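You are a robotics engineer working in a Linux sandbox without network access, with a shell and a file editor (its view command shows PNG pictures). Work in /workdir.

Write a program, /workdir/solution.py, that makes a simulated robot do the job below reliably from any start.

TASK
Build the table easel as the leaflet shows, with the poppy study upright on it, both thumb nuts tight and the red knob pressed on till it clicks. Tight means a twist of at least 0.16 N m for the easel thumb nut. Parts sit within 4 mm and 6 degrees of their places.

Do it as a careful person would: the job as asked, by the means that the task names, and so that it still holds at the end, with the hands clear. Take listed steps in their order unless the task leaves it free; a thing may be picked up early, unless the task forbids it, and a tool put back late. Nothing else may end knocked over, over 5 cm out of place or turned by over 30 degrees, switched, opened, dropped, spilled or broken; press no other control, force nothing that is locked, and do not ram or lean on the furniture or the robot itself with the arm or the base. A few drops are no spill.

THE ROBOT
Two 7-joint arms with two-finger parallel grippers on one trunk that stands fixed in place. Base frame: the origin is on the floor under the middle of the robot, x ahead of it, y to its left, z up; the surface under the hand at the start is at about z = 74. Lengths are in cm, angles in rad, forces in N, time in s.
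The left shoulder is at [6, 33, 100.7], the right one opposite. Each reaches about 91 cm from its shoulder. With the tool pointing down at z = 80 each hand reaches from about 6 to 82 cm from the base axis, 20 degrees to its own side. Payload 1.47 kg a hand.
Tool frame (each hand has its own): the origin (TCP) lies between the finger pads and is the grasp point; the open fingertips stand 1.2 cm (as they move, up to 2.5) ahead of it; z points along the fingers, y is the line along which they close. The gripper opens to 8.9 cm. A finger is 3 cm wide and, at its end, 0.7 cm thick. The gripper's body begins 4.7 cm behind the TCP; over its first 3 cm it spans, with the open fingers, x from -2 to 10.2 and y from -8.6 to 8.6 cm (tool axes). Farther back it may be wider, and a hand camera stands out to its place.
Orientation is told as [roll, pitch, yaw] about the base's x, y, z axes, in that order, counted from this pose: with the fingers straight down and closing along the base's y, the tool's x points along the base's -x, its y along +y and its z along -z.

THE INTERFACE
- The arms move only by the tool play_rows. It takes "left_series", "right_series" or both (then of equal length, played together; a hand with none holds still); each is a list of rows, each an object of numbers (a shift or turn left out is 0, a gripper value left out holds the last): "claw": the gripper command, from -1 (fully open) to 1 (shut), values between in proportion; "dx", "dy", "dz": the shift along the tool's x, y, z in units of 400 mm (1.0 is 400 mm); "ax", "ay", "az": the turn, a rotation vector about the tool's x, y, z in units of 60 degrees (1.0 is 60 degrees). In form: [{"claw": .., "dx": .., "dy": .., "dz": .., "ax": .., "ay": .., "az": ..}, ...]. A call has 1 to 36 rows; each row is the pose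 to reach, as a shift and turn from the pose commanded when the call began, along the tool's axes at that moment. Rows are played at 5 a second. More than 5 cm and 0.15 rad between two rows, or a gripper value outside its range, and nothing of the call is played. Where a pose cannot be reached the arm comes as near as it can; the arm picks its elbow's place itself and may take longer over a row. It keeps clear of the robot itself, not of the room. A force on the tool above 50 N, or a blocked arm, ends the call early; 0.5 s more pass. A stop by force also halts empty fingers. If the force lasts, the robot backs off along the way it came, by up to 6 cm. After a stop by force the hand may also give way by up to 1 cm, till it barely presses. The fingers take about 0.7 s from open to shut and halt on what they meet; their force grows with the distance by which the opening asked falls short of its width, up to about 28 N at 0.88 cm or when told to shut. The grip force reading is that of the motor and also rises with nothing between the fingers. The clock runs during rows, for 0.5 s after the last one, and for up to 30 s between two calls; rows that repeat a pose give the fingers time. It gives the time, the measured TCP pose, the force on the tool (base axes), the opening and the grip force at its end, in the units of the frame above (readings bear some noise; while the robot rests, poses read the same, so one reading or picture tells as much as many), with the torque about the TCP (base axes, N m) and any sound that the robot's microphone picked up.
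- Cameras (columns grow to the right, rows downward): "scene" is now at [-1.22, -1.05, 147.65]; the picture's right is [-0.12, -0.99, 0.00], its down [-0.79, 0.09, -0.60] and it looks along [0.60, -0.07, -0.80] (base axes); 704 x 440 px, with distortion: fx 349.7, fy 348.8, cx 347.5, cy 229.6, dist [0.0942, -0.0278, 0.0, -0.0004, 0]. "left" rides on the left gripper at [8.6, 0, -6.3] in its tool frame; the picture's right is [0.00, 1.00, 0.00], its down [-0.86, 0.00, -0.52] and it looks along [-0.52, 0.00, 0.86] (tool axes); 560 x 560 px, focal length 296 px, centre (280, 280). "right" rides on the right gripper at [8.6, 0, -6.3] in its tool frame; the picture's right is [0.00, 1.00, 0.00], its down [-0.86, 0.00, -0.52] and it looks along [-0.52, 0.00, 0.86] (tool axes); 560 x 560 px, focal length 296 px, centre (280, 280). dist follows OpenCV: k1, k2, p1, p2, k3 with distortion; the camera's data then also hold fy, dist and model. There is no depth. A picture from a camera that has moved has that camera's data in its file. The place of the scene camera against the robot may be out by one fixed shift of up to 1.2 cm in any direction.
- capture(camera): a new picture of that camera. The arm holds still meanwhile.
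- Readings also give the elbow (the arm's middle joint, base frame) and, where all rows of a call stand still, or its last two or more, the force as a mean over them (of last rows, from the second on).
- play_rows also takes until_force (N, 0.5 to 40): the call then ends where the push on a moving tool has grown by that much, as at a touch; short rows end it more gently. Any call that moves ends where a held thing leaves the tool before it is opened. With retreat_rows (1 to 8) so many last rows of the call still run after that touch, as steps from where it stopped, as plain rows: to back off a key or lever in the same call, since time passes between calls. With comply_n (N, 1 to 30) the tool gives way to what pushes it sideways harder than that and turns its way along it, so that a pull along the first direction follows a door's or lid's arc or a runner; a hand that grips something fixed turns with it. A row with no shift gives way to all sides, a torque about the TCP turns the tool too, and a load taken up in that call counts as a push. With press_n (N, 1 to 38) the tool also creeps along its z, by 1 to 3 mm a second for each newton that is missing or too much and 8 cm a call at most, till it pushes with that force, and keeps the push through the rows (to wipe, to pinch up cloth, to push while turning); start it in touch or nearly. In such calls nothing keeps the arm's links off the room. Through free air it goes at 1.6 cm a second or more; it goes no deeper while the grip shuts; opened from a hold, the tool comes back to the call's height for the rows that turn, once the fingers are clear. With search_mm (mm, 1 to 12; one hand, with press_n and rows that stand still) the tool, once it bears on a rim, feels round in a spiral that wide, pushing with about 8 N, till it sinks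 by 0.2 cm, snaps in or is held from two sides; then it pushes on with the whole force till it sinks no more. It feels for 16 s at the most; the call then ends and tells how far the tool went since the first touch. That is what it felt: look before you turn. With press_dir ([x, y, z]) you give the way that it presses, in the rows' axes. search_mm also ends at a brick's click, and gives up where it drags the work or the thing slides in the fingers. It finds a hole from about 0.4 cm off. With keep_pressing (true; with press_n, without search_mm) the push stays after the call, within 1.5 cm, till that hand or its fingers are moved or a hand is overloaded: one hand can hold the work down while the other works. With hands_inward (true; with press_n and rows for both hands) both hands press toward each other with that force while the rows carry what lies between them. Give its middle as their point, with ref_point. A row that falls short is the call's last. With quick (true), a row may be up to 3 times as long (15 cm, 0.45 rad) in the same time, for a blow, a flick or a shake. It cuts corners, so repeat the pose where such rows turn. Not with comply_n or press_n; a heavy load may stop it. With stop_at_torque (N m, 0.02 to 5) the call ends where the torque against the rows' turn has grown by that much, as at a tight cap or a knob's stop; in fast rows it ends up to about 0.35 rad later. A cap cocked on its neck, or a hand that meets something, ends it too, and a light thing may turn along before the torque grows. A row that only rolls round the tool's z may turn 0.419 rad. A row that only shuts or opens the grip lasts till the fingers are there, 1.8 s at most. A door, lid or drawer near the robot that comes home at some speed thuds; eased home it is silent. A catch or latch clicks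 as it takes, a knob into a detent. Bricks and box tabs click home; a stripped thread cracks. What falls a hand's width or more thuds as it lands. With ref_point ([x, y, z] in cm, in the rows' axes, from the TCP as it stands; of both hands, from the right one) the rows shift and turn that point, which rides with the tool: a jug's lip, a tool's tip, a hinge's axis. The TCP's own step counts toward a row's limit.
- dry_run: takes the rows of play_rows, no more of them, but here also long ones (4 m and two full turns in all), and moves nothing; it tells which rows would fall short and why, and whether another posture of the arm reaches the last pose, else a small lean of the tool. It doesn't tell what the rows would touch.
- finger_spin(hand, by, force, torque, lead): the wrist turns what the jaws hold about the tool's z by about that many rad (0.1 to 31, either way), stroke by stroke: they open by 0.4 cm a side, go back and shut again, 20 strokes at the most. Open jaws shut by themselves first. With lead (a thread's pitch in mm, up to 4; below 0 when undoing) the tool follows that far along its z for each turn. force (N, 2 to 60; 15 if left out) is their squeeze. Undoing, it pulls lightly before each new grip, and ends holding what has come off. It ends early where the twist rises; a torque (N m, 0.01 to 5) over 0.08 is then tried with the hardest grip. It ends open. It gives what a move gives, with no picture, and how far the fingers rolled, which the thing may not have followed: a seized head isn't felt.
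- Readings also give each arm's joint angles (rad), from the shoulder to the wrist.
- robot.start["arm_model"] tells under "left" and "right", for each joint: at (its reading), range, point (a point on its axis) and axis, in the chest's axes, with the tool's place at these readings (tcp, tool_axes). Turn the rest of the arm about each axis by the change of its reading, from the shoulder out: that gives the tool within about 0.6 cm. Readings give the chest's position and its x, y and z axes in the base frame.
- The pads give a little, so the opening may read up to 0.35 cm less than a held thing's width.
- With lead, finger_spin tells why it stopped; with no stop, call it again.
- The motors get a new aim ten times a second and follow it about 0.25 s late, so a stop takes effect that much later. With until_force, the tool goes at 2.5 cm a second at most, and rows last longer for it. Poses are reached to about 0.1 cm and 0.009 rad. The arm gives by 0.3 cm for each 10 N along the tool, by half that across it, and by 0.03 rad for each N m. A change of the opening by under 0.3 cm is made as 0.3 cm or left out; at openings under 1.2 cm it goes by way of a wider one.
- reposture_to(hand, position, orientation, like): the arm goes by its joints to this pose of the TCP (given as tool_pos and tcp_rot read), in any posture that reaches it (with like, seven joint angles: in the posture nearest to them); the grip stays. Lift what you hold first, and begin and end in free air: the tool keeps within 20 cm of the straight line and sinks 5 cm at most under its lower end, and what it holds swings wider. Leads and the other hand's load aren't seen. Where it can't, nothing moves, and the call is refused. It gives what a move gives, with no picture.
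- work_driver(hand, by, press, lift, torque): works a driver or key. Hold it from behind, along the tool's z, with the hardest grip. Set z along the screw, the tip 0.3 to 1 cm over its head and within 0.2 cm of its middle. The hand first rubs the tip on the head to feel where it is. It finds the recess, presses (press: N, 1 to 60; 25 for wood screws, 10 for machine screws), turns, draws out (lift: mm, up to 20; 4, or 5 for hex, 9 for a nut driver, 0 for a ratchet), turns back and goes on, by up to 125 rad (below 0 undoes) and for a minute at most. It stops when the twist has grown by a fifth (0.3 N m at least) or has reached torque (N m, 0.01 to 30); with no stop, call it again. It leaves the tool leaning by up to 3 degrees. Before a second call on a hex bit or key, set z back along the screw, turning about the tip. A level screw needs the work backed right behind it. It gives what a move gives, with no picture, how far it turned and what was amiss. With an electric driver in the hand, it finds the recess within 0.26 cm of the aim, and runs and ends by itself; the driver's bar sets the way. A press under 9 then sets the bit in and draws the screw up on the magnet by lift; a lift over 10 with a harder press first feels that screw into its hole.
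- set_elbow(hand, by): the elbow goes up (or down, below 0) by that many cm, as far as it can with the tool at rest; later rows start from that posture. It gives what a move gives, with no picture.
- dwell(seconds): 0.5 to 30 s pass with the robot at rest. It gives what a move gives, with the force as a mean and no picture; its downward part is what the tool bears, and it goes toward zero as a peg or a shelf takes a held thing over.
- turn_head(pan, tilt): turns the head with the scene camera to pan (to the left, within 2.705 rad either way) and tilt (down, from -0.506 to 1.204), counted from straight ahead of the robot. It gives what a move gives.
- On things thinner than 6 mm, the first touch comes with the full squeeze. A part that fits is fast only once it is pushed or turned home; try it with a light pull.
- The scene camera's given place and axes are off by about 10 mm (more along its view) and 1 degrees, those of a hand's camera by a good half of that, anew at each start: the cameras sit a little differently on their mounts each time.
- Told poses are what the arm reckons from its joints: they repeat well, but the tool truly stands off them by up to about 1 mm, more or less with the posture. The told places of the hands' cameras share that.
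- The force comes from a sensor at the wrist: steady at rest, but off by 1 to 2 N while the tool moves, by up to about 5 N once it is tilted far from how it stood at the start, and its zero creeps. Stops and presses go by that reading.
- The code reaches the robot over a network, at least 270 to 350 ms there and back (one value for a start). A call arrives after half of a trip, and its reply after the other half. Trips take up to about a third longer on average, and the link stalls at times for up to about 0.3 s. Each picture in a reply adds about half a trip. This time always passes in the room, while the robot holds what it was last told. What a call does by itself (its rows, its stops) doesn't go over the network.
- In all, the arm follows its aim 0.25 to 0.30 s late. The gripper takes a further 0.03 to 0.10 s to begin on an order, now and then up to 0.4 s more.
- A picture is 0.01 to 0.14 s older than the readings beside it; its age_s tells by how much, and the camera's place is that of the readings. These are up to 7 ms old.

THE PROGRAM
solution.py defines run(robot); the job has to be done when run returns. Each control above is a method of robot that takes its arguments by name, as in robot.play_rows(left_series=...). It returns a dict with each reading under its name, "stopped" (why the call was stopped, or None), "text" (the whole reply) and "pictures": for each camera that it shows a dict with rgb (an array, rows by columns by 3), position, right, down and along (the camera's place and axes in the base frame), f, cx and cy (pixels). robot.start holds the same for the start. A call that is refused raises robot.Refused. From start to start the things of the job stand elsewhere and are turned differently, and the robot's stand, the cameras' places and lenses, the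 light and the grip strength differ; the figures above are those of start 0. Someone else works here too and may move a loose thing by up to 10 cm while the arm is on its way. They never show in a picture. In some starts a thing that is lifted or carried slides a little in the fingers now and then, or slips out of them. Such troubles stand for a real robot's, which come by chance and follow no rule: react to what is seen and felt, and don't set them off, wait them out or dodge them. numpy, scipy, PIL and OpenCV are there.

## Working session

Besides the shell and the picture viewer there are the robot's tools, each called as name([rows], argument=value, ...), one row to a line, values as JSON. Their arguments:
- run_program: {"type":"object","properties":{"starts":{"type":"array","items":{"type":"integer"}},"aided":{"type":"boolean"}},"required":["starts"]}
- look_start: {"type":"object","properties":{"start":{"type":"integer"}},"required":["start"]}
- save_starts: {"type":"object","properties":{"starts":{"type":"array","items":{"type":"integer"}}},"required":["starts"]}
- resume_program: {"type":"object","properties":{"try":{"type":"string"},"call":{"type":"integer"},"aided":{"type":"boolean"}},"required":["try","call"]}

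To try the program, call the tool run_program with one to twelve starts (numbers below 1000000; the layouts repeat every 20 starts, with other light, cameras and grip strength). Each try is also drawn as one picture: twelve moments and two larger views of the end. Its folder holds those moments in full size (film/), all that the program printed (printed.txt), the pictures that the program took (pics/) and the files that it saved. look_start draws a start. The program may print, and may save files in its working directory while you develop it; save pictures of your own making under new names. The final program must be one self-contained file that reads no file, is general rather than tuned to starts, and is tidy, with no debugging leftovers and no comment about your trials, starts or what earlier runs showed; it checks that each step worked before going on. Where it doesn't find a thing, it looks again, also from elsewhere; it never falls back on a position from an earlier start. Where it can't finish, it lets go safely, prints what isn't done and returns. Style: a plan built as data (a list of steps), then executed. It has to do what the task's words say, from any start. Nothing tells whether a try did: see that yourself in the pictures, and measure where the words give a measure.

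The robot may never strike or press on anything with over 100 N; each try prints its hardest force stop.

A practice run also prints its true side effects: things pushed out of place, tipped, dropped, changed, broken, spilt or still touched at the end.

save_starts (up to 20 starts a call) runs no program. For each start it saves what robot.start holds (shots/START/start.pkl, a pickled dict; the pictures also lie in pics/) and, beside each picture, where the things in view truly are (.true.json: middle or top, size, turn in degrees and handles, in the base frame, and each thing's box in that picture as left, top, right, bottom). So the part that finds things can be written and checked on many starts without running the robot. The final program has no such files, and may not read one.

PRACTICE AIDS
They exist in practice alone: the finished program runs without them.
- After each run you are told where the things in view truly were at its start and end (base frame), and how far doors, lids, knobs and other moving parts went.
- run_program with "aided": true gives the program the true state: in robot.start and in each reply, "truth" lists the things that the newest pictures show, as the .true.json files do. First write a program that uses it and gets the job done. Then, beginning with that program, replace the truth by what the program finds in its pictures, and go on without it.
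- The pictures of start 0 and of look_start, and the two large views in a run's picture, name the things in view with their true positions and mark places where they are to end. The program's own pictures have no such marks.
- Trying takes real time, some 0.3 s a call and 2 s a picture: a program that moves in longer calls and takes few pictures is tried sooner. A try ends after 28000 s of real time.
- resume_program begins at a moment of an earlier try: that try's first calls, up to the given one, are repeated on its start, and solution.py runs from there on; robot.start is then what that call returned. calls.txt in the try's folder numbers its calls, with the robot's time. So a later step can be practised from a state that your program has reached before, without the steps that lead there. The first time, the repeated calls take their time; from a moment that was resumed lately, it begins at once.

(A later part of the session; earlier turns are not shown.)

```bash
cd /workdir; ls runs; cat runs/005*/printed.txt runs/006*/printed.txt
```

```text
002_start12
003_start12
004_start12
005_start11
005_start13
   [reposture_to wall 4.1 sim 2.0 at 23:22:29]
rep [ 0.49 -0.38 -0.11  2.32 -0.04  1.2  -2.74] [0.464, -0.382, -0.089, 2.323, -0.033, 1.197, -2.744] [-0.01  0.07 -0.03]  , tilt: [-0.059, 0.958]
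   [play_rows wall 4.5 sim 2.3 at 23:22:33]
left go [39.99 20.07 99.97] err [-0.01 -0.05  0.02] [ 0.002  0.    -0.001] F [0.2, 0.1, -0.1]
   [play_rows wall 8.1 sim 3.6 at 23:22:41]
left go [59.43 -5.32 81.8 ] err [-0.05 -0.04  0.  ] [ 0.002  0.    -0.001] F [-0.1, 0.2, -0.1]
   [play_rows wall 5.4 sim 2.2 at 23:22:47]
STOP stopped in row 2 (left hand): the force on the tool changed by as much as was asked; the commanded pose now lies on the row's line, as far along as the tool got  , tilt: [-0.059, 0.958]
stopped in row 2 (left hand): the force on the tool changed by as much as was asked; the commanded pose now lies on the row's line, as far along as the tool got
left go [59.43 -5.32 76.8 ] err [-0.05 -0.02  2.53] [0.004 0.004 0.   ] F [-0.4, 0.2, 1.6]
time_s: 10.1
left_tool_pos: [59.38, -5.34, 79.33]
left_tcp_rot: [0.0, 0.002, 0.003]
left_contact_force: [-0.4, 0.2, 1.6]
left_torque: [0.02, 0.01, 0.01]
left_opening: 0.0
left_gripper_force: 6.2
left_joint angles: [0.618, 0.838, 0.005, 1.316, -0.003, 0.988, -2.515]
left_elbow: [26.59, 18.29, 116.39]
right_tool_pos: [36.86, -45.38, 109.95]
right_tcp_rot: [0.0, 0.0, 0.002]
right_contact_force: [0.1, 0.3, -0.2]
right_torque: [-0.04, 0.01, 0.0]
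right_opening: 8.89
right_gripper_force: 0.0
right_joint angles: [-1.082, -0.576, 0.496, 2.108, 0.262, 1.553, 2.478]
right_elbow: [2.5, -21.2, 127.79]
left joints allow a turn about the tool's z of: [0.873, -5.934]
chest position: [0.0, 0.01, 100.72]
chest axes: [[1.0, 0.0, 0.0], [0.0, 1.0, 0.0], [0.0, 0.0, 1.0]]
head pan, tilt: [-0.059, 0.958]
stopped in row 2 (left hand): the force on the tool changed by as much as was asked; the commanded pose now lies on the row's line, as far along as the tool got
   [play_rows wall 4.2 sim 1.8 at 23:22:51]
left go [59.38 -5.34 83.33] err [-0.12 -0.02 -0.26] [-0.002 -0.002  0.   ] F [0.2, -0.2, 0.3]
   [play_rows wall 4.3 sim 2.1 at 23:22:55]
left go [ 59.74 -12.55  81.8 ] err [-0.03 -0.04 -0.13] [-0.002 -0.002 -0.001] F [0.1, -0.1, -0.1]
   [capture wall 1.9 sim 0.0 at 23:22:57]
   [play_rows wall 5.6 sim 3.3 at 23:23:03]
STOP stopped in row 2 (left hand): the force on the tool changed by as much as was asked; the commanded pose now lies on the row's line, as far along as the tool got  , tilt: [-0.059, 0.958]
stopped in row 2 (left hand): the force on the tool changed by as much as was asked; the commanded pose now lies on the row's line, as far along as the tool got
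left go [ 59.74 -12.55  75.8 ] err [-0.11  0.05  1.59] [-0.002 -0.002  0.   ] F [-0.1, 0.0, 0.9]
time_s: 17.3
left_tool_pos: [59.63, -12.5, 77.39]
left_tcp_rot: [-0.002, 0.0, 0.003]
left_contact_force: [-0.1, 0.0, 0.9]
left_torque: [0.01, -0.03, 0.01]
left_opening: 0.38
left_gripper_force: 0.1
left_joint angles: [0.684, 1.093, 0.04, 0.915, -0.038, 1.134, -2.421]
left_elbow: [27.88, 14.91, 109.51]

   [play_rows wall 2.4 sim 1.1 at 23:23:05]
left go [ 59.63 -12.5   77.69] err [0.03 0.02 0.03] [ 0.    -0.    -0.001] F [0.3, 0.0, -0.2]
   [play_rows wall 5.7 sim 2.1 at 23:23:11]
left go [ 56.63 -13.3   77.69] err [0.28 0.12 0.16] [ 0.    -0.009 -0.   ] F [3.0, 0.4, 1.0]
   [play_rows wall 7.9 sim 2.5 at 23:23:19]
STOP stopped in row 4 (left hand): the held thing left the tool; the commanded pose is now the measured one  , tilt: [-0.059, 0.958]
stopped in row 4 (left hand): the held thing left the tool; the commanded pose is now the measured one
left go [ 53.63 -14.1   77.69] err [0.22 0.07 0.09] [ 0.004 -0.004  0.002] F [1.1, 1.0, -0.3]
   [play_rows wall 5.3 sim 1.7 at 23:23:24]
left go [ 50.85 -14.83  77.78] err [0.23 0.03 0.24] [-0.002 -0.003  0.004] F [3.9, 0.9, 0.7]
   [play_rows wall 6.6 sim 1.7 at 23:23:31]
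left go [ 47.85 -15.63  77.78] err [0.19 0.06 0.16] [-0.003 -0.003  0.004] F [2.8, 1.8, 1.4]
   [play_rows wall 6.5 sim 2.2 at 23:23:37]
left go [ 47.85 -15.63  89.78] err [-0.01 -0.04 -0.09] [-0.002  0.002 -0.   ] F [0.1, -0.2, -0.1]
   [capture wall 1.6 sim 0.0 at 23:23:39]
   [reposture_to wall 3.4 sim 1.7 at 23:22:28]
rep [ 0.62  0.04 -0.    2.01 -0.    1.09 -2.52] [0.476, 0.044, 0.148, 2.014, -0.007, 1.086, -2.513] [ 0.    0.   -0.06]  , tilt: [-0.155, 0.96]
   [reposture_to wall 5.3 sim 2.7 at 23:22:34]
rep [ 0.22 -0.39 -0.11  2.31  1.01  1.28  1.34] [0.208, -0.384, -0.106, 2.3, 1.009, 1.288, 1.34] [ 0.04 -0.02 -0.  ]  , tilt: [-0.155, 0.96]
   [capture wall 1.6 sim 0.0 at 23:22:35]
   [play_rows wall 5.2 sim 3.0 at 23:22:40]
left go [45.    5.   95.94] err [-0.06  0.01  0.09] [0. 0. 0.] F [0.3, 0.0, 0.3]
   [capture wall 2.0 sim 0.0 at 23:22:42]
   [capture wall 1.7 sim 0.0 at 23:22:44]
   [reposture_to wall 5.5 sim 3.9 at 23:22:50]
rep [ 0.62  0.04 -0.    2.01 -0.    1.09 -0.95] [0.49, 0.044, 0.134, 2.011, -0.007, 1.089, -0.944] [-0.03  0.04  0.02]  , tilt: [-0.155, 0.96]
   [capture wall 1.5 sim 0.0 at 23:22:51]
   [play_rows wall 5.2 sim 3.1 at 23:22:56]
left go [44.97  5.04 96.02] err [0.   0.   0.01] [-0.002  0.    -0.001] F [0.4, 0.1, 0.0]
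   [capture wall 1.8 sim 0.0 at 23:22:58]
   [play_rows wall 4.7 sim 3.2 at 23:23:03]
left go [44.97  5.04 96.02] err [0.   0.   0.01] [-0.    -0.    -0.001] F [0.3, 0.1, 0.1]
0 4.47 0.1
   [capture wall 1.5 sim 0.0 at 23:23:04]
   [play_rows wall 4.1 sim 2.8 at 23:23:09]
left go [44.97  5.04 96.02] err [0.   0.   0.01] [-0.    -0.    -0.001] F [0.4, 0.0, -0.1]
0.8 0.8 0.0
   [capture wall 1.9 sim 0.0 at 23:23:10]
   [play_rows wall 4.0 sim 2.6 at 23:23:15]
left go [44.97  5.04 96.02] err [0.   0.   0.01] [-0.    -0.    -0.001] F [0.4, 0.0, 0.0]
1 0.0 22.9
   [capture wall 1.5 sim 0.0 at 23:23:16]
   [play_rows wall 3.7 sim 2.6 at 23:23:20]
left go [44.97  5.04 96.02] err [0.   0.   0.01] [-0.    -0.    -0.001] F [0.5, 0.0, -0.2]
   [reposture_to wall 6.4 sim 3.0 at 23:23:26]
rep [-0.37 -0.45  0.13  2.23  0.06  1.36  2.88] [-0.394, -0.457, 0.154, 2.236, 0.068, 1.356, 2.871] [ 0.04 -0.03 -0.03]  , tilt: [-0.155, 0.96]
   [reposture_to wall 7.7 sim 3.7 at 23:23:34]
rep [ 0.03  0.82  0.15  0.89 -0.08  1.63 -2.99] [0.01, 0.826, 0.194, 0.895, -0.112, 1.628, -2.979] [-0.    0.   -0.04]  , tilt: [-0.155, 0.96]
   [play_rows wall 4.2 sim 1.7 at 23:23:38]
left go [68.17 26.   80.2 ] err [ 0.08 -0.03  0.24] [ 0.    -0.003  0.002] F [0.5, -0.5, 1.1]
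   [capture wall 1.3 sim 0.0 at 23:23:40]
   [play_rows wall 4.3 sim 2.3 at 23:23:44]
left go [68.17 26.   94.  ] err [-0.01  0.    0.06] [ 0.    -0.003  0.002] F [-0.1, -0.1, 0.6]
   [reposture_to wall 6.6 sim 3.1 at 23:23:50]
rep [ 0.28  0.49 -0.    1.49 -0.42  1.23 -1.31] [0.297, 0.492, -0.028, 1.487, -0.41, 1.232, -1.319] [ 0.03 -0.01  0.07]  , tilt: [-0.155, 0.96]
   [play_rows wall 4.4 sim 1.7 at 23:23:55]
left go [65.54 25.06 80.67] err [-0.03  0.04  0.02] [ 0.001 -0.    -0.002] F [0.4, -0.3, 2.1]
   [capture wall 1.8 sim 0.0 at 23:23:57]
   [play_rows wall 4.0 sim 2.3 at 23:24:01]
left go [65.54 25.06 94.  ] err [-0.09  0.05 -0.05] [-0.002  0.002 -0.003] F [0.6, -0.7, 1.5]
   [reposture_to wall 5.1 sim 2.5 at 23:24:06]
rep [ 0.74  0.6  -0.02  1.3  -0.36  1.59 -0.79] [0.724, 0.597, 0.002, 1.304, -0.367, 1.59, -0.789] [ 0.03  0.13 -0.04]  , tilt: [-0.155, 0.96]
   [play_rows wall 4.2 sim 1.7 at 23:24:10]
left go [53.    3.05 83.06] err [ 0.06  0.   -0.05] [-0.001  0.002 -0.   ] F [0.4, -0.2, 2.0]
   [capture wall 2.1 sim 0.0 at 23:24:12]
   [play_rows wall 3.1 sim 2.1 at 23:24:15]
left go [53.    3.05 94.  ] err [ 0.01  0.01 -0.04] [-0.003 -0.006 -0.   ] F [0.6, -0.6, 1.6]
   [reposture_to wall 7.7 sim 4.0 at 23:24:23]
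rep [ 0.53  0.2   0.01  1.89 -0.06  0.96 -2.57] [0.447, 0.206, 0.093, 1.887, -0.089, 0.969, -2.557] [ 0.04 -0.04  0.03]  , tilt: [-0.155, 0.96]
   [play_rows wall 4.1 sim 1.7 at 23:24:27]
left go [53.19  6.3  83.  ] err [-0.    0.03 -0.09] [-0.004  0.001  0.002] F [0.2, 0.2, -0.1]
   [capture wall 1.4 sim 0.0 at 23:24:29]cat: 'runs/006*/printed.txt': No such file or directory
```

```bash
cd /workdir; ls runs/005_start13/pics/*.png | tr '\n' ' '; python3 montage.py v/m.png 4 0.9 $(ls runs/005_start13/pics/*.png | sed -n '4,20p')
```

```text
runs/005_start13/pics/000_left.png runs/005_start13/pics/000_right.png runs/005_start13/pics/000_scene.png runs/005_start13/pics/003_right.png runs/005_start13/pics/006_right.png runs/005_start13/pics/007_left.png runs/005_start13/pics/009_right.png runs/005_start13/pics/012_right.png runs/005_start13/pics/014_left.png runs/005_start13/pics/017_left.png runs/005_start13/pics/019_left.png runs/005_start13/pics/026_left.png runs/005_start13/pics/031_left.png runs/005_start13/pics/036_left.png runs/005_start13/pics/041_left.png 
```

View /workdir/v/m.png

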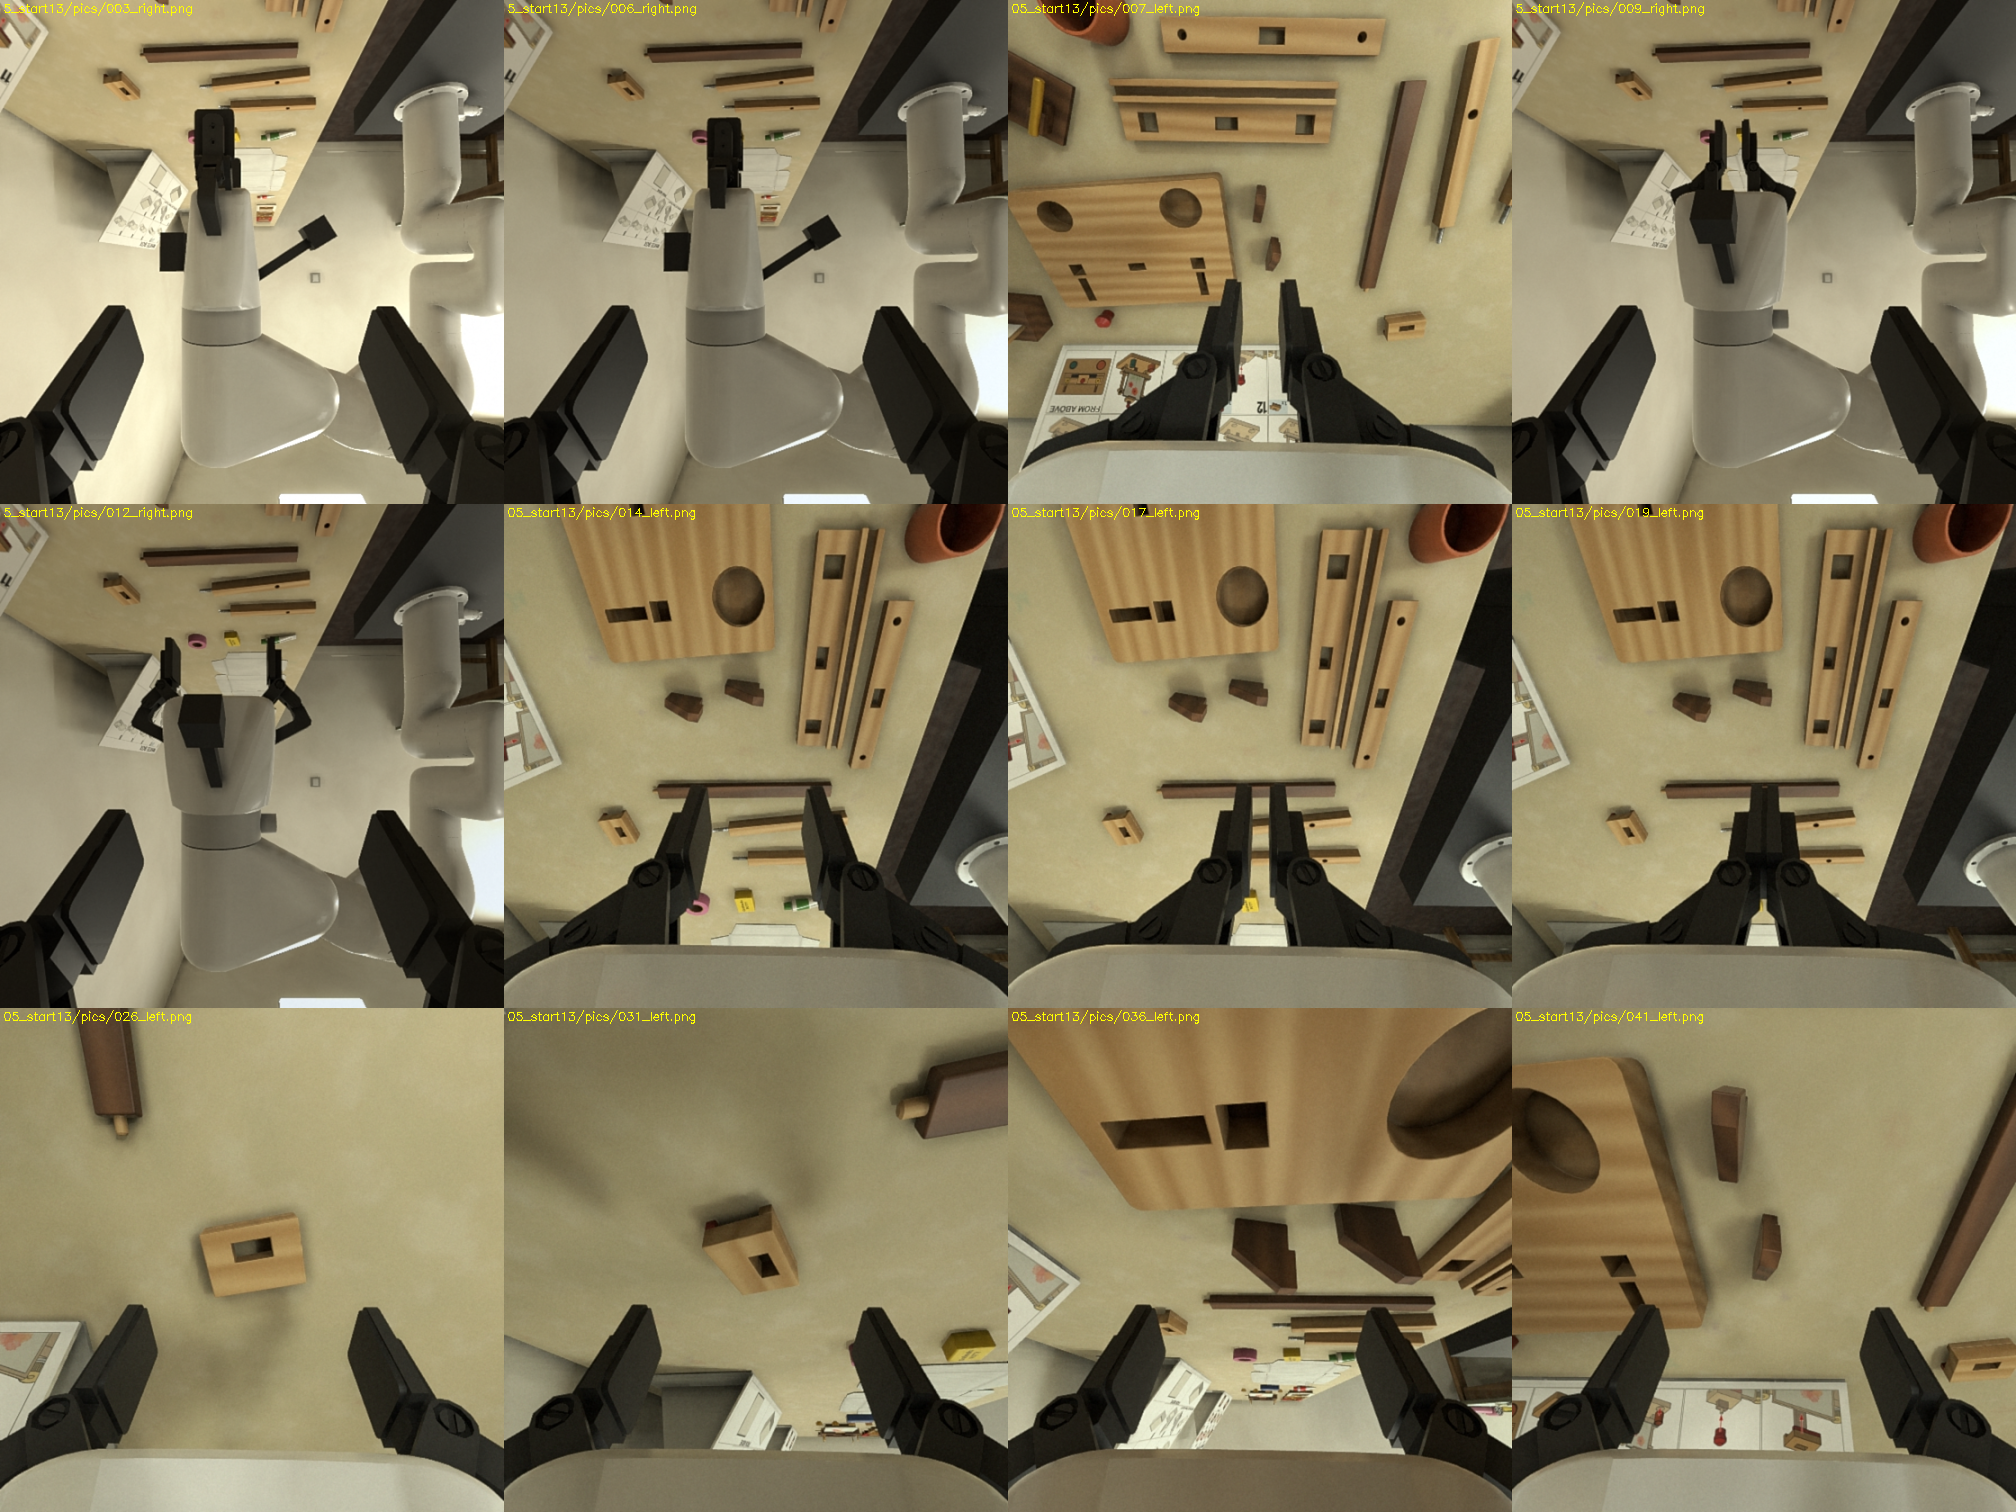

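```bash
cd /workdir; cat > t1.py <<'E'
from geo import *
from lib0 import *
for s in range(20):
    S=load(s); print(s,[ (round(S['pictures'][c]['f'],1),'dist' in S['pictures'][c]) for c in ('left','right','scene')],end=' ')
    for c in ('left','right'):
        R=rpy(*S[c+'_tcp_rot']);p=S['pictures'][c]
        print(np.round(R.T@(p['position']-S[c+'_tool_pos']),2),np.round(R.T@p['along'],3),end=' ')
    print()
def proj(p,X):
    d=np.array(X)-p['position']; z=d@p['along']
    return np.stack([p['cx']+p['f']*(d@p['right'])/z,p['cy']+p['f']*(d@p['down'])/z],-1)
outs=[]
for name,R,plane in (('003',rpy(0,0,0),0),('012',rpy(0,0,np.pi/2),1),('009',rpy(0,0,np.pi/2),1)):
    p=loadpic(f'runs/005_start13/pics/{name}_right.png'); t=np.array([45,5,96.])
    a=np.arange(-13,14,0.025); z=np.arange(-32,5,0.025)
    A,Z=np.meshgrid(a,z); X=np.zeros(A.shape+(3,)); X[...,plane]=A; X[...,2]=Z
    uv=proj(p,X@R.T+t).astype(np.float32)
    im=cv2.remap(p['rgb'],uv[...,0],uv[...,1],cv2.INTER_CUBIC)[:,:,::-1]
    im=(255*(im/255.)**0.6).astype(np.uint8).copy()
    for k in range(-12,14,2): cv2.line(im,(int((k+13)*40),0),(int((k+13)*40),2000),(0,255,0) if k else (0,0,255),1); cv2.putText(im,str(k),(int((k+13)*40),20),0,0.7,(0,0,255),2)
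    for k in range(-32,5,2): cv2.line(im,(0,int((k+32)*40)),(2000,int((k+32)*40)),(0,255,0) if k else (0,0,255),1); cv2.putText(im,str(k),(0,int((k+32)*40)),0,0.7,(0,0,255),2)
    outs.append(im); print(R.T@(p['position']-t))
cv2.imwrite('v/m.png',cv2.resize(np.hstack(outs),None,fx=0.62,fy=0.62,interpolation=cv2.INTER_AREA))
E
python3 t1.py
```

```text
0 [(296.3, False), (296.3, False), (349.7, True)] [ 8.54  0.09 -6.35] [-0.517 -0.001  0.856] [ 8.62  0.   -6.22] [-0.517 -0.001  0.856] 
1 [(296.3, False), (296.3, False), (351.0, True)] [ 8.61 -0.12 -6.37] [-0.516  0.001  0.857] [ 8.6  -0.01 -6.25] [-0.516 -0.     0.857] 
2 [(296.3, False), (296.3, False), (278.3, True)] [ 8.62 -0.11 -6.38] [-0.517  0.001  0.856] [ 8.63 -0.   -6.23] [-0.518  0.     0.855] 
3 [(296.3, False), (296.3, False), (338.8, True)] [ 8.68 -0.06 -6.37] [-0.518  0.     0.856] [ 8.64 -0.03 -6.28] [-0.518 -0.     0.855] 
4 [(296.3, False), (296.3, False), (267.5, True)] [ 8.74 -0.02 -6.35] [-0.517 -0.001  0.856] [ 8.63  0.   -6.22] [-0.517 -0.     0.856] 
5 [(296.3, False), (296.3, False), (271.5, True)] [ 8.64 -0.09 -6.36] [-0.517 -0.     0.856] [ 8.63  0.01 -6.27] [-0.518  0.001  0.856] 
6 [(296.3, False), (296.3, False), (319.0, True)] [ 8.68 -0.04 -6.37] [-0.517 -0.001  0.856] [ 8.62 -0.01 -6.28] [-0.518 -0.002  0.855] 
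7 [(296.3, False), (296.3, False), (278.4, True)] [ 8.73  0.06 -6.36] [-0.518 -0.     0.855] [ 8.63  0.01 -6.24] [-0.519 -0.     0.855] 
8 [(296.3, False), (296.3, False), (350.8, True)] [ 8.71  0.08 -6.31] [-0.517 -0.002  0.856] [ 8.64  0.03 -6.26] [-0.517 -0.001  0.856] 
9 [(296.3, False), (296.3, False), (314.5, True)] [ 8.59  0.13 -6.34] [-0.517  0.001  0.856] [ 8.61  0.03 -6.26] [-0.517 -0.001  0.856] 
10 [(296.3, False), (296.3, False), (281.1, True)] [ 8.61  0.08 -6.32] [-0.518  0.001  0.855] [ 8.63  0.   -6.29] [-0.518  0.001  0.856] 
11 [(296.3, False), (296.3, False), (305.0, True)] [ 8.78  0.03 -6.34] [-0.518  0.001  0.855] [ 8.6  -0.   -6.25] [-0.517  0.001  0.856] 
12 [(296.3, False), (296.3, False), (325.1, True)] [ 8.63 -0.12 -6.37] [-0.518  0.003  0.856] [ 8.62 -0.01 -6.27] [-0.518  0.002  0.855] 
13 [(296.3, False), (296.3, False), (355.5, True)] [ 8.66 -0.11 -6.33] [-0.519  0.     0.855] [ 8.59 -0.02 -6.29] [-0.519  0.001  0.855] 
14 [(296.3, False), (296.3, False), (337.3, True)] [ 8.54  0.08 -6.36] [-0.518 -0.     0.856] [ 8.63  0.05 -6.28] [-0.517 -0.002  0.856] 
15 [(296.3, False), (296.3, False), (324.7, True)] [ 8.66 -0.12 -6.34] [-0.518  0.001  0.855] [ 8.61  0.   -6.25] [-0.517  0.001  0.856] 
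16 [(296.3, False), (296.3, False), (300.9, True)] [ 8.7   0.03 -6.36] [-0.517 -0.     0.856] [ 8.61  0.01 -6.26] [-0.517 -0.     0.856] 
17 [(296.3, False), (296.3, False), (339.2, True)] [ 8.77  0.01 -6.31] [-0.517  0.     0.856] [ 8.61 -0.01 -6.27] [-0.516  0.     0.857] 
18 [(296.3, False), (296.3, False), (300.5, True)] [ 8.65  0.11 -6.35] [-0.517 -0.001  0.856] [ 8.64 -0.   -6.27] [-0.517 -0.001  0.856] 
19 [(296.3, False), (296.3, False), (325.5, True)] [ 8.72 -0.02 -6.33] [-0.517 -0.001  0.856] [ 8.63 -0.02 -6.28] [-0.517 -0.001  0.856] 
[  3.   -26.05 -10.7 ]
[ 26.05   3.   -10.71]
[ 26.05   3.   -10.71]
```

View /workdir/v/m.png

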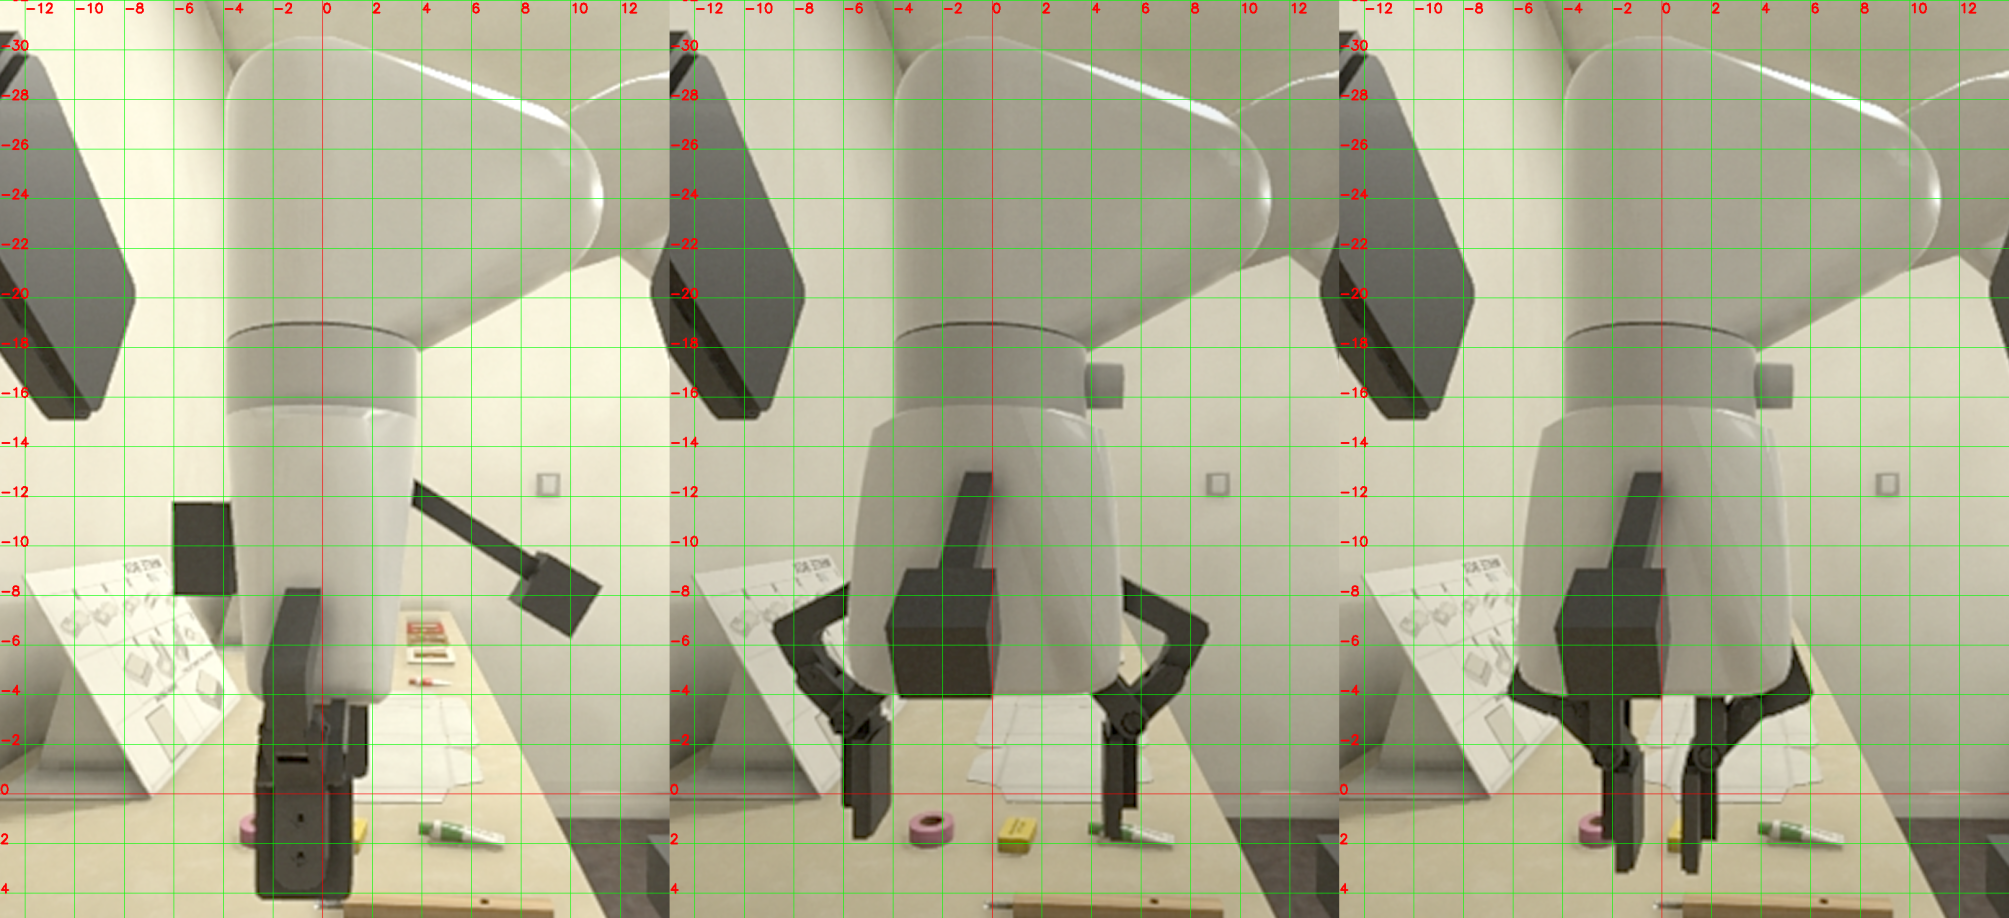

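```bash
cd /workdir; cat > ba0.py <<'E'
from geo import *
import glob,sys
from scipy.spatial.transform import Rotation as Rot
from scipy.optimize import least_squares
def corrected(p,x):
    R=np.stack([p['right'],p['down'],p['along']],1); R=Rot.from_matrix(R).as_matrix()
    q=dict(p); q['position']=p['position']+R@x[:3]; R=R@Rot.from_rotvec(x[3:6]).as_matrix()
    q['right'],q['down'],q['along']=R.T; return q
def rect(p,z,x0,x1,y0,y1,res,T=np.eye(4)):
    X,Y=np.meshgrid(np.arange(x0,x1,res),np.arange(y1,y0,-res))
    P=np.stack([X,Y,np.full_like(X,z)],-1)@T[:3,:3].T+T[:3,3]
    d=P-p['position']; w=d@p['along']
    u=(p['cx']-.5+p['f']*(d@p['right'])/w).astype(np.float32); v=(p['cy']-.5+p['f']*(d@p['down'])/w).astype(np.float32)
    u[w<1]=-9
    return cv2.remap(p['rgb'],u,v,cv2.INTER_CUBIC)
if __name__=='__main__':
    P={f[-12:-9]:loadpic(f) for f in sorted(glob.glob('runs/004_start12/pics/*_left.png'))}
    # centres of mast mortise and two upright mortises, read from the montage
    k=1/0.9
    obs={'002':[(250.5,229.5),(158,222),(341,237)],'005':[(734.5-504,237),(678-504,295),(801-504,169)],'007':[(1235-1008,243),(1205-1008,315),(1271-1008,156)],
     '010':[(1649-1512,268),None,(1760-1512,325)],'012':[(256,755-504),(137,688-504),None],'015':[(756-504,837-504),(705-504,889-504),(828-504,763-504)],'023':[(1687-1512,876-504),None,(1724-1512,852-504)],'020':[None,None,(1065-1008,742-504)]}
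    def res(x):
        r=[]
        for n,o in obs.items():
            q=corrected(P[n],x)
            for i,uv in enumerate(o):
                if uv is None: continue
                X=np.r_[x[6+2*i:8+2*i],76.8]; d=X-q['position']
                r+=[280+296.3*(d@q['right'])/(d@q['along'])-uv[0]*k,280+296.3*(d@q['down'])/(d@q['along'])-uv[1]*k]
        return np.r_[r,x[:3]/0.5*0.5,x[3:6]/0.01*0.5]
    s=least_squares(res,np.r_[np.zeros(6),48,-8,48,-16,48,-1]); print(np.round(s.x,3),np.round(s.fun,1))
    np.save('cal12L.npy',s.x[:6])
    a=np.radians(86); T=np.eye(4); T[:3,:3]=Rot.from_rotvec([0,0,a]).as_matrix(); T[:3,3]=[49.6,-8.5,74]
    ims=[]
    for n in('002','012'):
        im=rect(corrected(P[n],s.x),2.8,-13,13,-9,9,0.02,T)[:,:,::-1].copy()
        for i in range(-12,13): cv2.line(im,((i+13)*50,0),((i+13)*50,900),(0,255,0),1); cv2.putText(im,str(i),((i+13)*50,15),0,0.5,(0,0,255),1)
        for i in range(-8,9): cv2.line(im,(0,(9-i)*50),(1300,(9-i)*50),(0,255,0),1); cv2.putText(im,str(i),(0,(9-i)*50),0,0.5,(0,0,255),1)
        ims.append(im)
    cv2.imwrite('v/m.png',np.vstack(ims))
E
python3 ba0.py
```

```text
[ 1.1900e-01 -1.6700e-01 -3.8800e-01 -4.0000e-03  7.0000e-03 -7.0000e-03
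  4.7632e+01 -8.4140e+00  4.7062e+01 -1.5873e+01  4.8212e+01 -9.6400e-01] [-0.3 -0.  -0.4  0.1 -0.5 -0.2  0.1  0.1  0.2  0.6 -0.1 -0.6 -0.7  0.7
 -0.3 -0.  -0.  -0.2  0.  -0.2 -0.7  0.5  0.4  0.3  0.6  0.2  0.1 -0.3
 -0.3  0.4  0.4 -0.1  0.9 -0.   0.5 -0.1  0.1 -0.9  0.1 -0.2 -0.4 -0.2
  0.4 -0.3]
```

View /workdir/v/m.png

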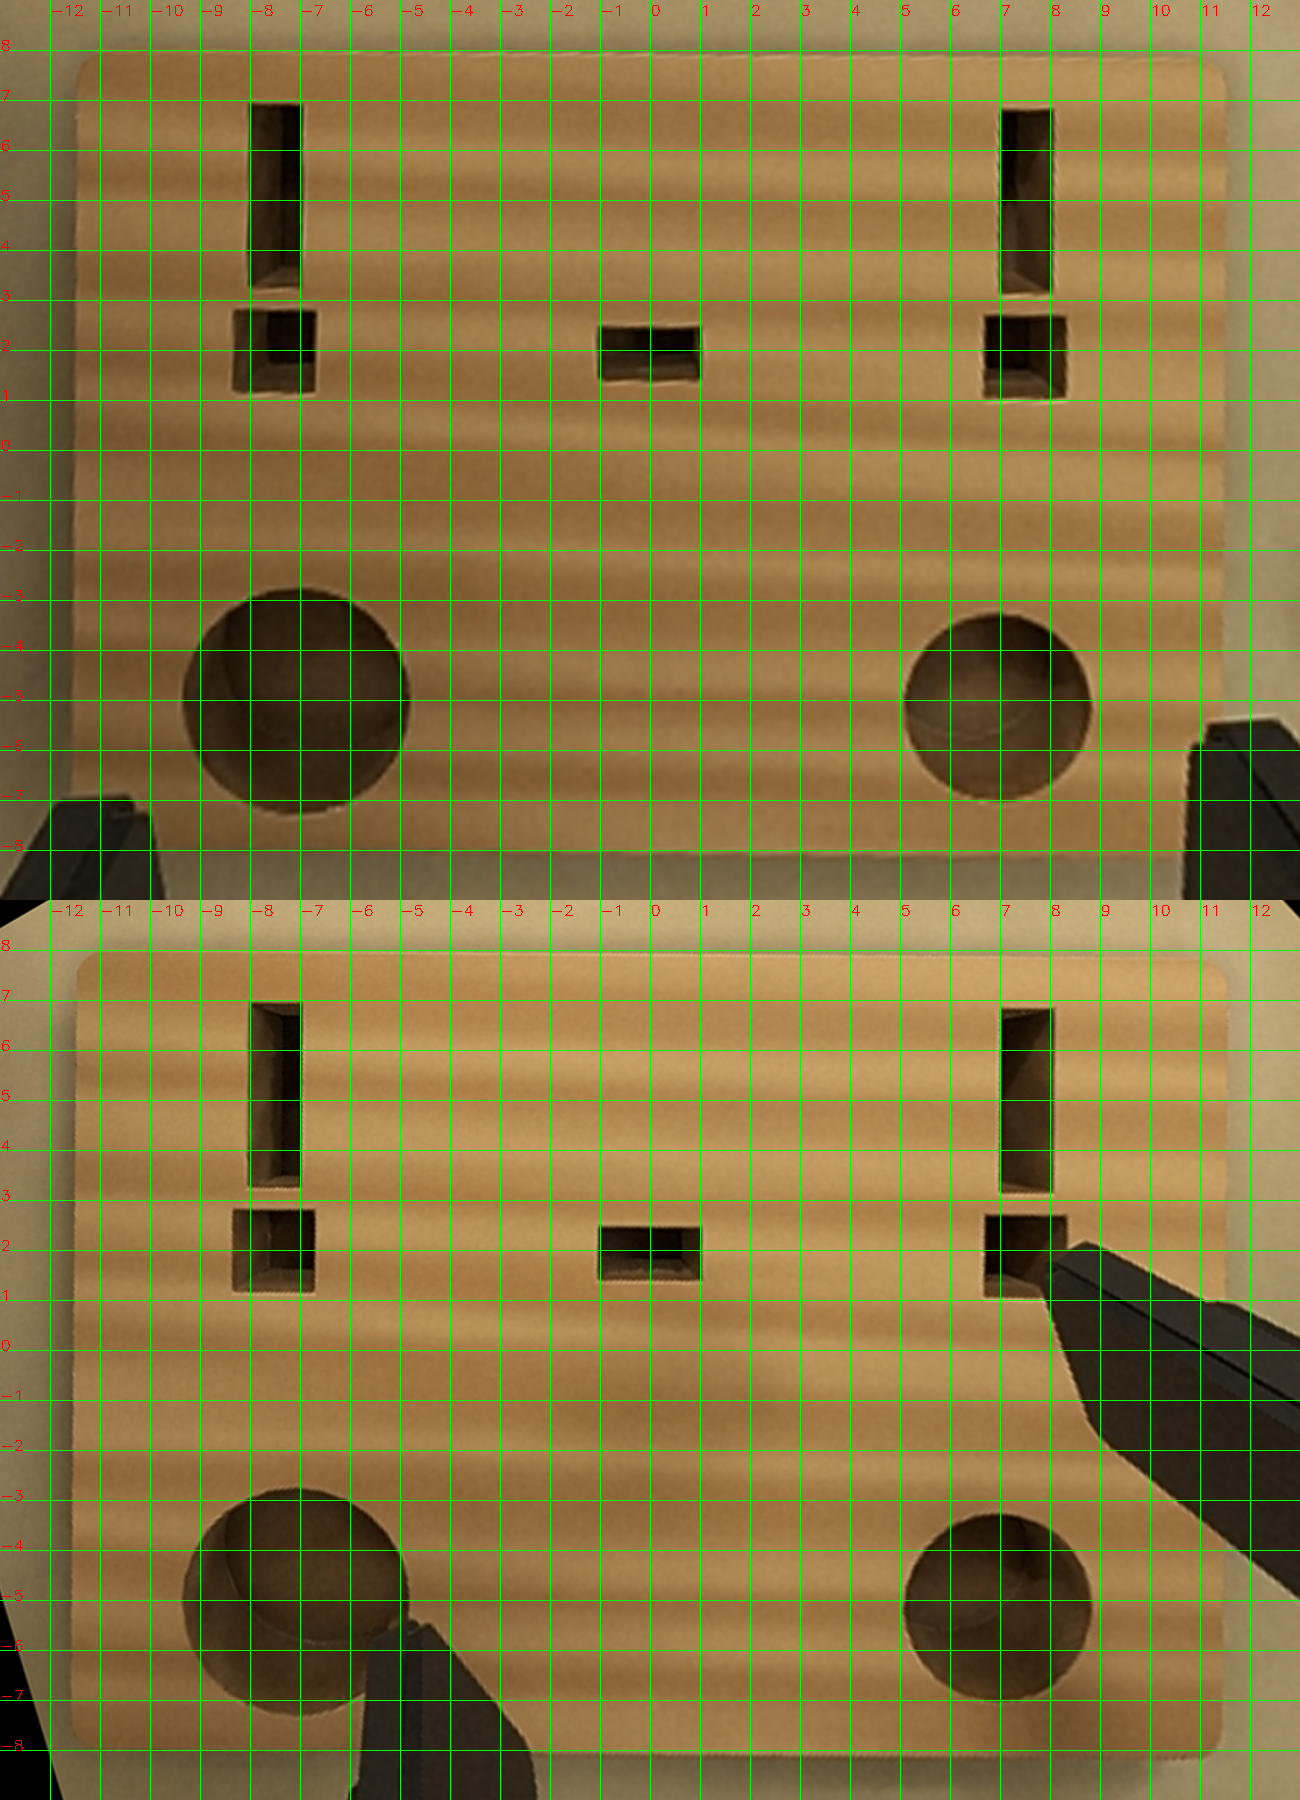

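```bash
cd /workdir; cat > t2.py <<'E'
from ba0 import *
def TT(x,y,yaw,z=74,plane='xy'):
    T=np.eye(4); T[:3,:3]=Rot.from_rotvec([0,0,np.radians(yaw)]).as_matrix(); T[:3,3]=[x,y,z]
    if plane=='yz': T[:3,:3]=T[:3,:3]@np.array([[0,0,1],[1,0,0],[0,1,0]])
    if plane=='xz': T[:3,:3]=T[:3,:3]@np.array([[1,0,0],[0,0,-1],[0,1,0]])
    return T
def grid(p,z,T,x0,x1,y0,y1,s=60,g=0.75):
    im=rect(p,z,x0,x1,y0,y1,1/s,T)[:,:,::-1]; im=(255*(im/255.)**g).astype(np.uint8).copy(); o=im.copy()
    for i in range(x0,x1+1): cv2.line(im,((i-x0)*s,0),((i-x0)*s,3000),(0,255,0),1); cv2.putText(o,str(i),((i-x0)*s,12),0,0.45,(255,0,0),1);cv2.putText(im,str(i),((i-x0)*s,12),0,0.45,(255,0,0),1)
    for i in range(y0,y1+1): cv2.line(im,(0,(y1-i)*s),(3000,(y1-i)*s),(0,255,0),1); cv2.putText(o,str(i),(0,(y1-i)*s),0,0.45,(255,0,0),1);cv2.putText(im,str(i),(0,(y1-i)*s),0,0.45,(255,0,0),1)
    return cv2.addWeighted(im,.4,o,.6,0)
def stack(rows,out):
    R=[]
    for r in rows:
        h=max(i.shape[0] for i in r); R.append(np.hstack([np.pad(i,((0,h-i.shape[0]+4),(0,4),(0,0))) for i in r]))
    w=max(r.shape[1] for r in R); cv2.imwrite(out,np.vstack([np.pad(r,((0,0),(0,w-r.shape[1]),(0,0))) for r in R]))
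if __name__=='__main__':
    c=np.load('cal12L.npy'); P={f[-12:-9]:corrected(loadpic(f),c) for f in sorted(glob.glob('runs/004_start12/pics/*_left.png'))}
    stack([[grid(P['068'],1.2,TT(33.8,3.6,73),-11,11,-4,4),grid(P['066'],10,TT(33.8,3.6,73,plane='yz'),-4,4,-1,4),],
      [grid(P['063'],1.2,TT(23.3,-1.8,92),-11,11,-2,2),grid(P['015'],-10,TT(33.8,3.6,73,plane='yz'),-4,4,-1,3)],
      [grid(P['053'],1.6,TT(37.3,22.7,-1),-11,11,-2,2),grid(P['023'],10,TT(33.8,3.6,73,plane='yz'),-4,4,-1,3)],
      [grid(P['028'],1.6,TT(37.3,22.7,-1),-11,11,-2,2),grid(P['028'],.8,TT(37.3,22.7,-1),5,11,-2,2)],
      [grid(P['053'],1.0,TT(34.2,18.1,2),-13,13,-2,2),grid(P['028'],.5,TT(34.2,18.1,2),8,14,-2,2)],
      [grid(P['010'],-.5,TT(53.8,8.5,-121,plane='yz'),-3,3,-1,6),grid(P['002'],.5,TT(53.8,8.5,-121,plane='yz'),-3,3,-1,6),grid(P['025'],-.5,TT(52.1,15.1,-82,plane='yz'),-3,3,-1,6),grid(P['028'],1.8,TT(59.4,24.7,22),-4,4,-3,3),grid(P['020'],-2.6,TT(59.4,24.7,22,plane='yz'),-3,3,-1,3)],
      ],'v/m.png')
E
python3 t2.py
```

```text
(no output)
```

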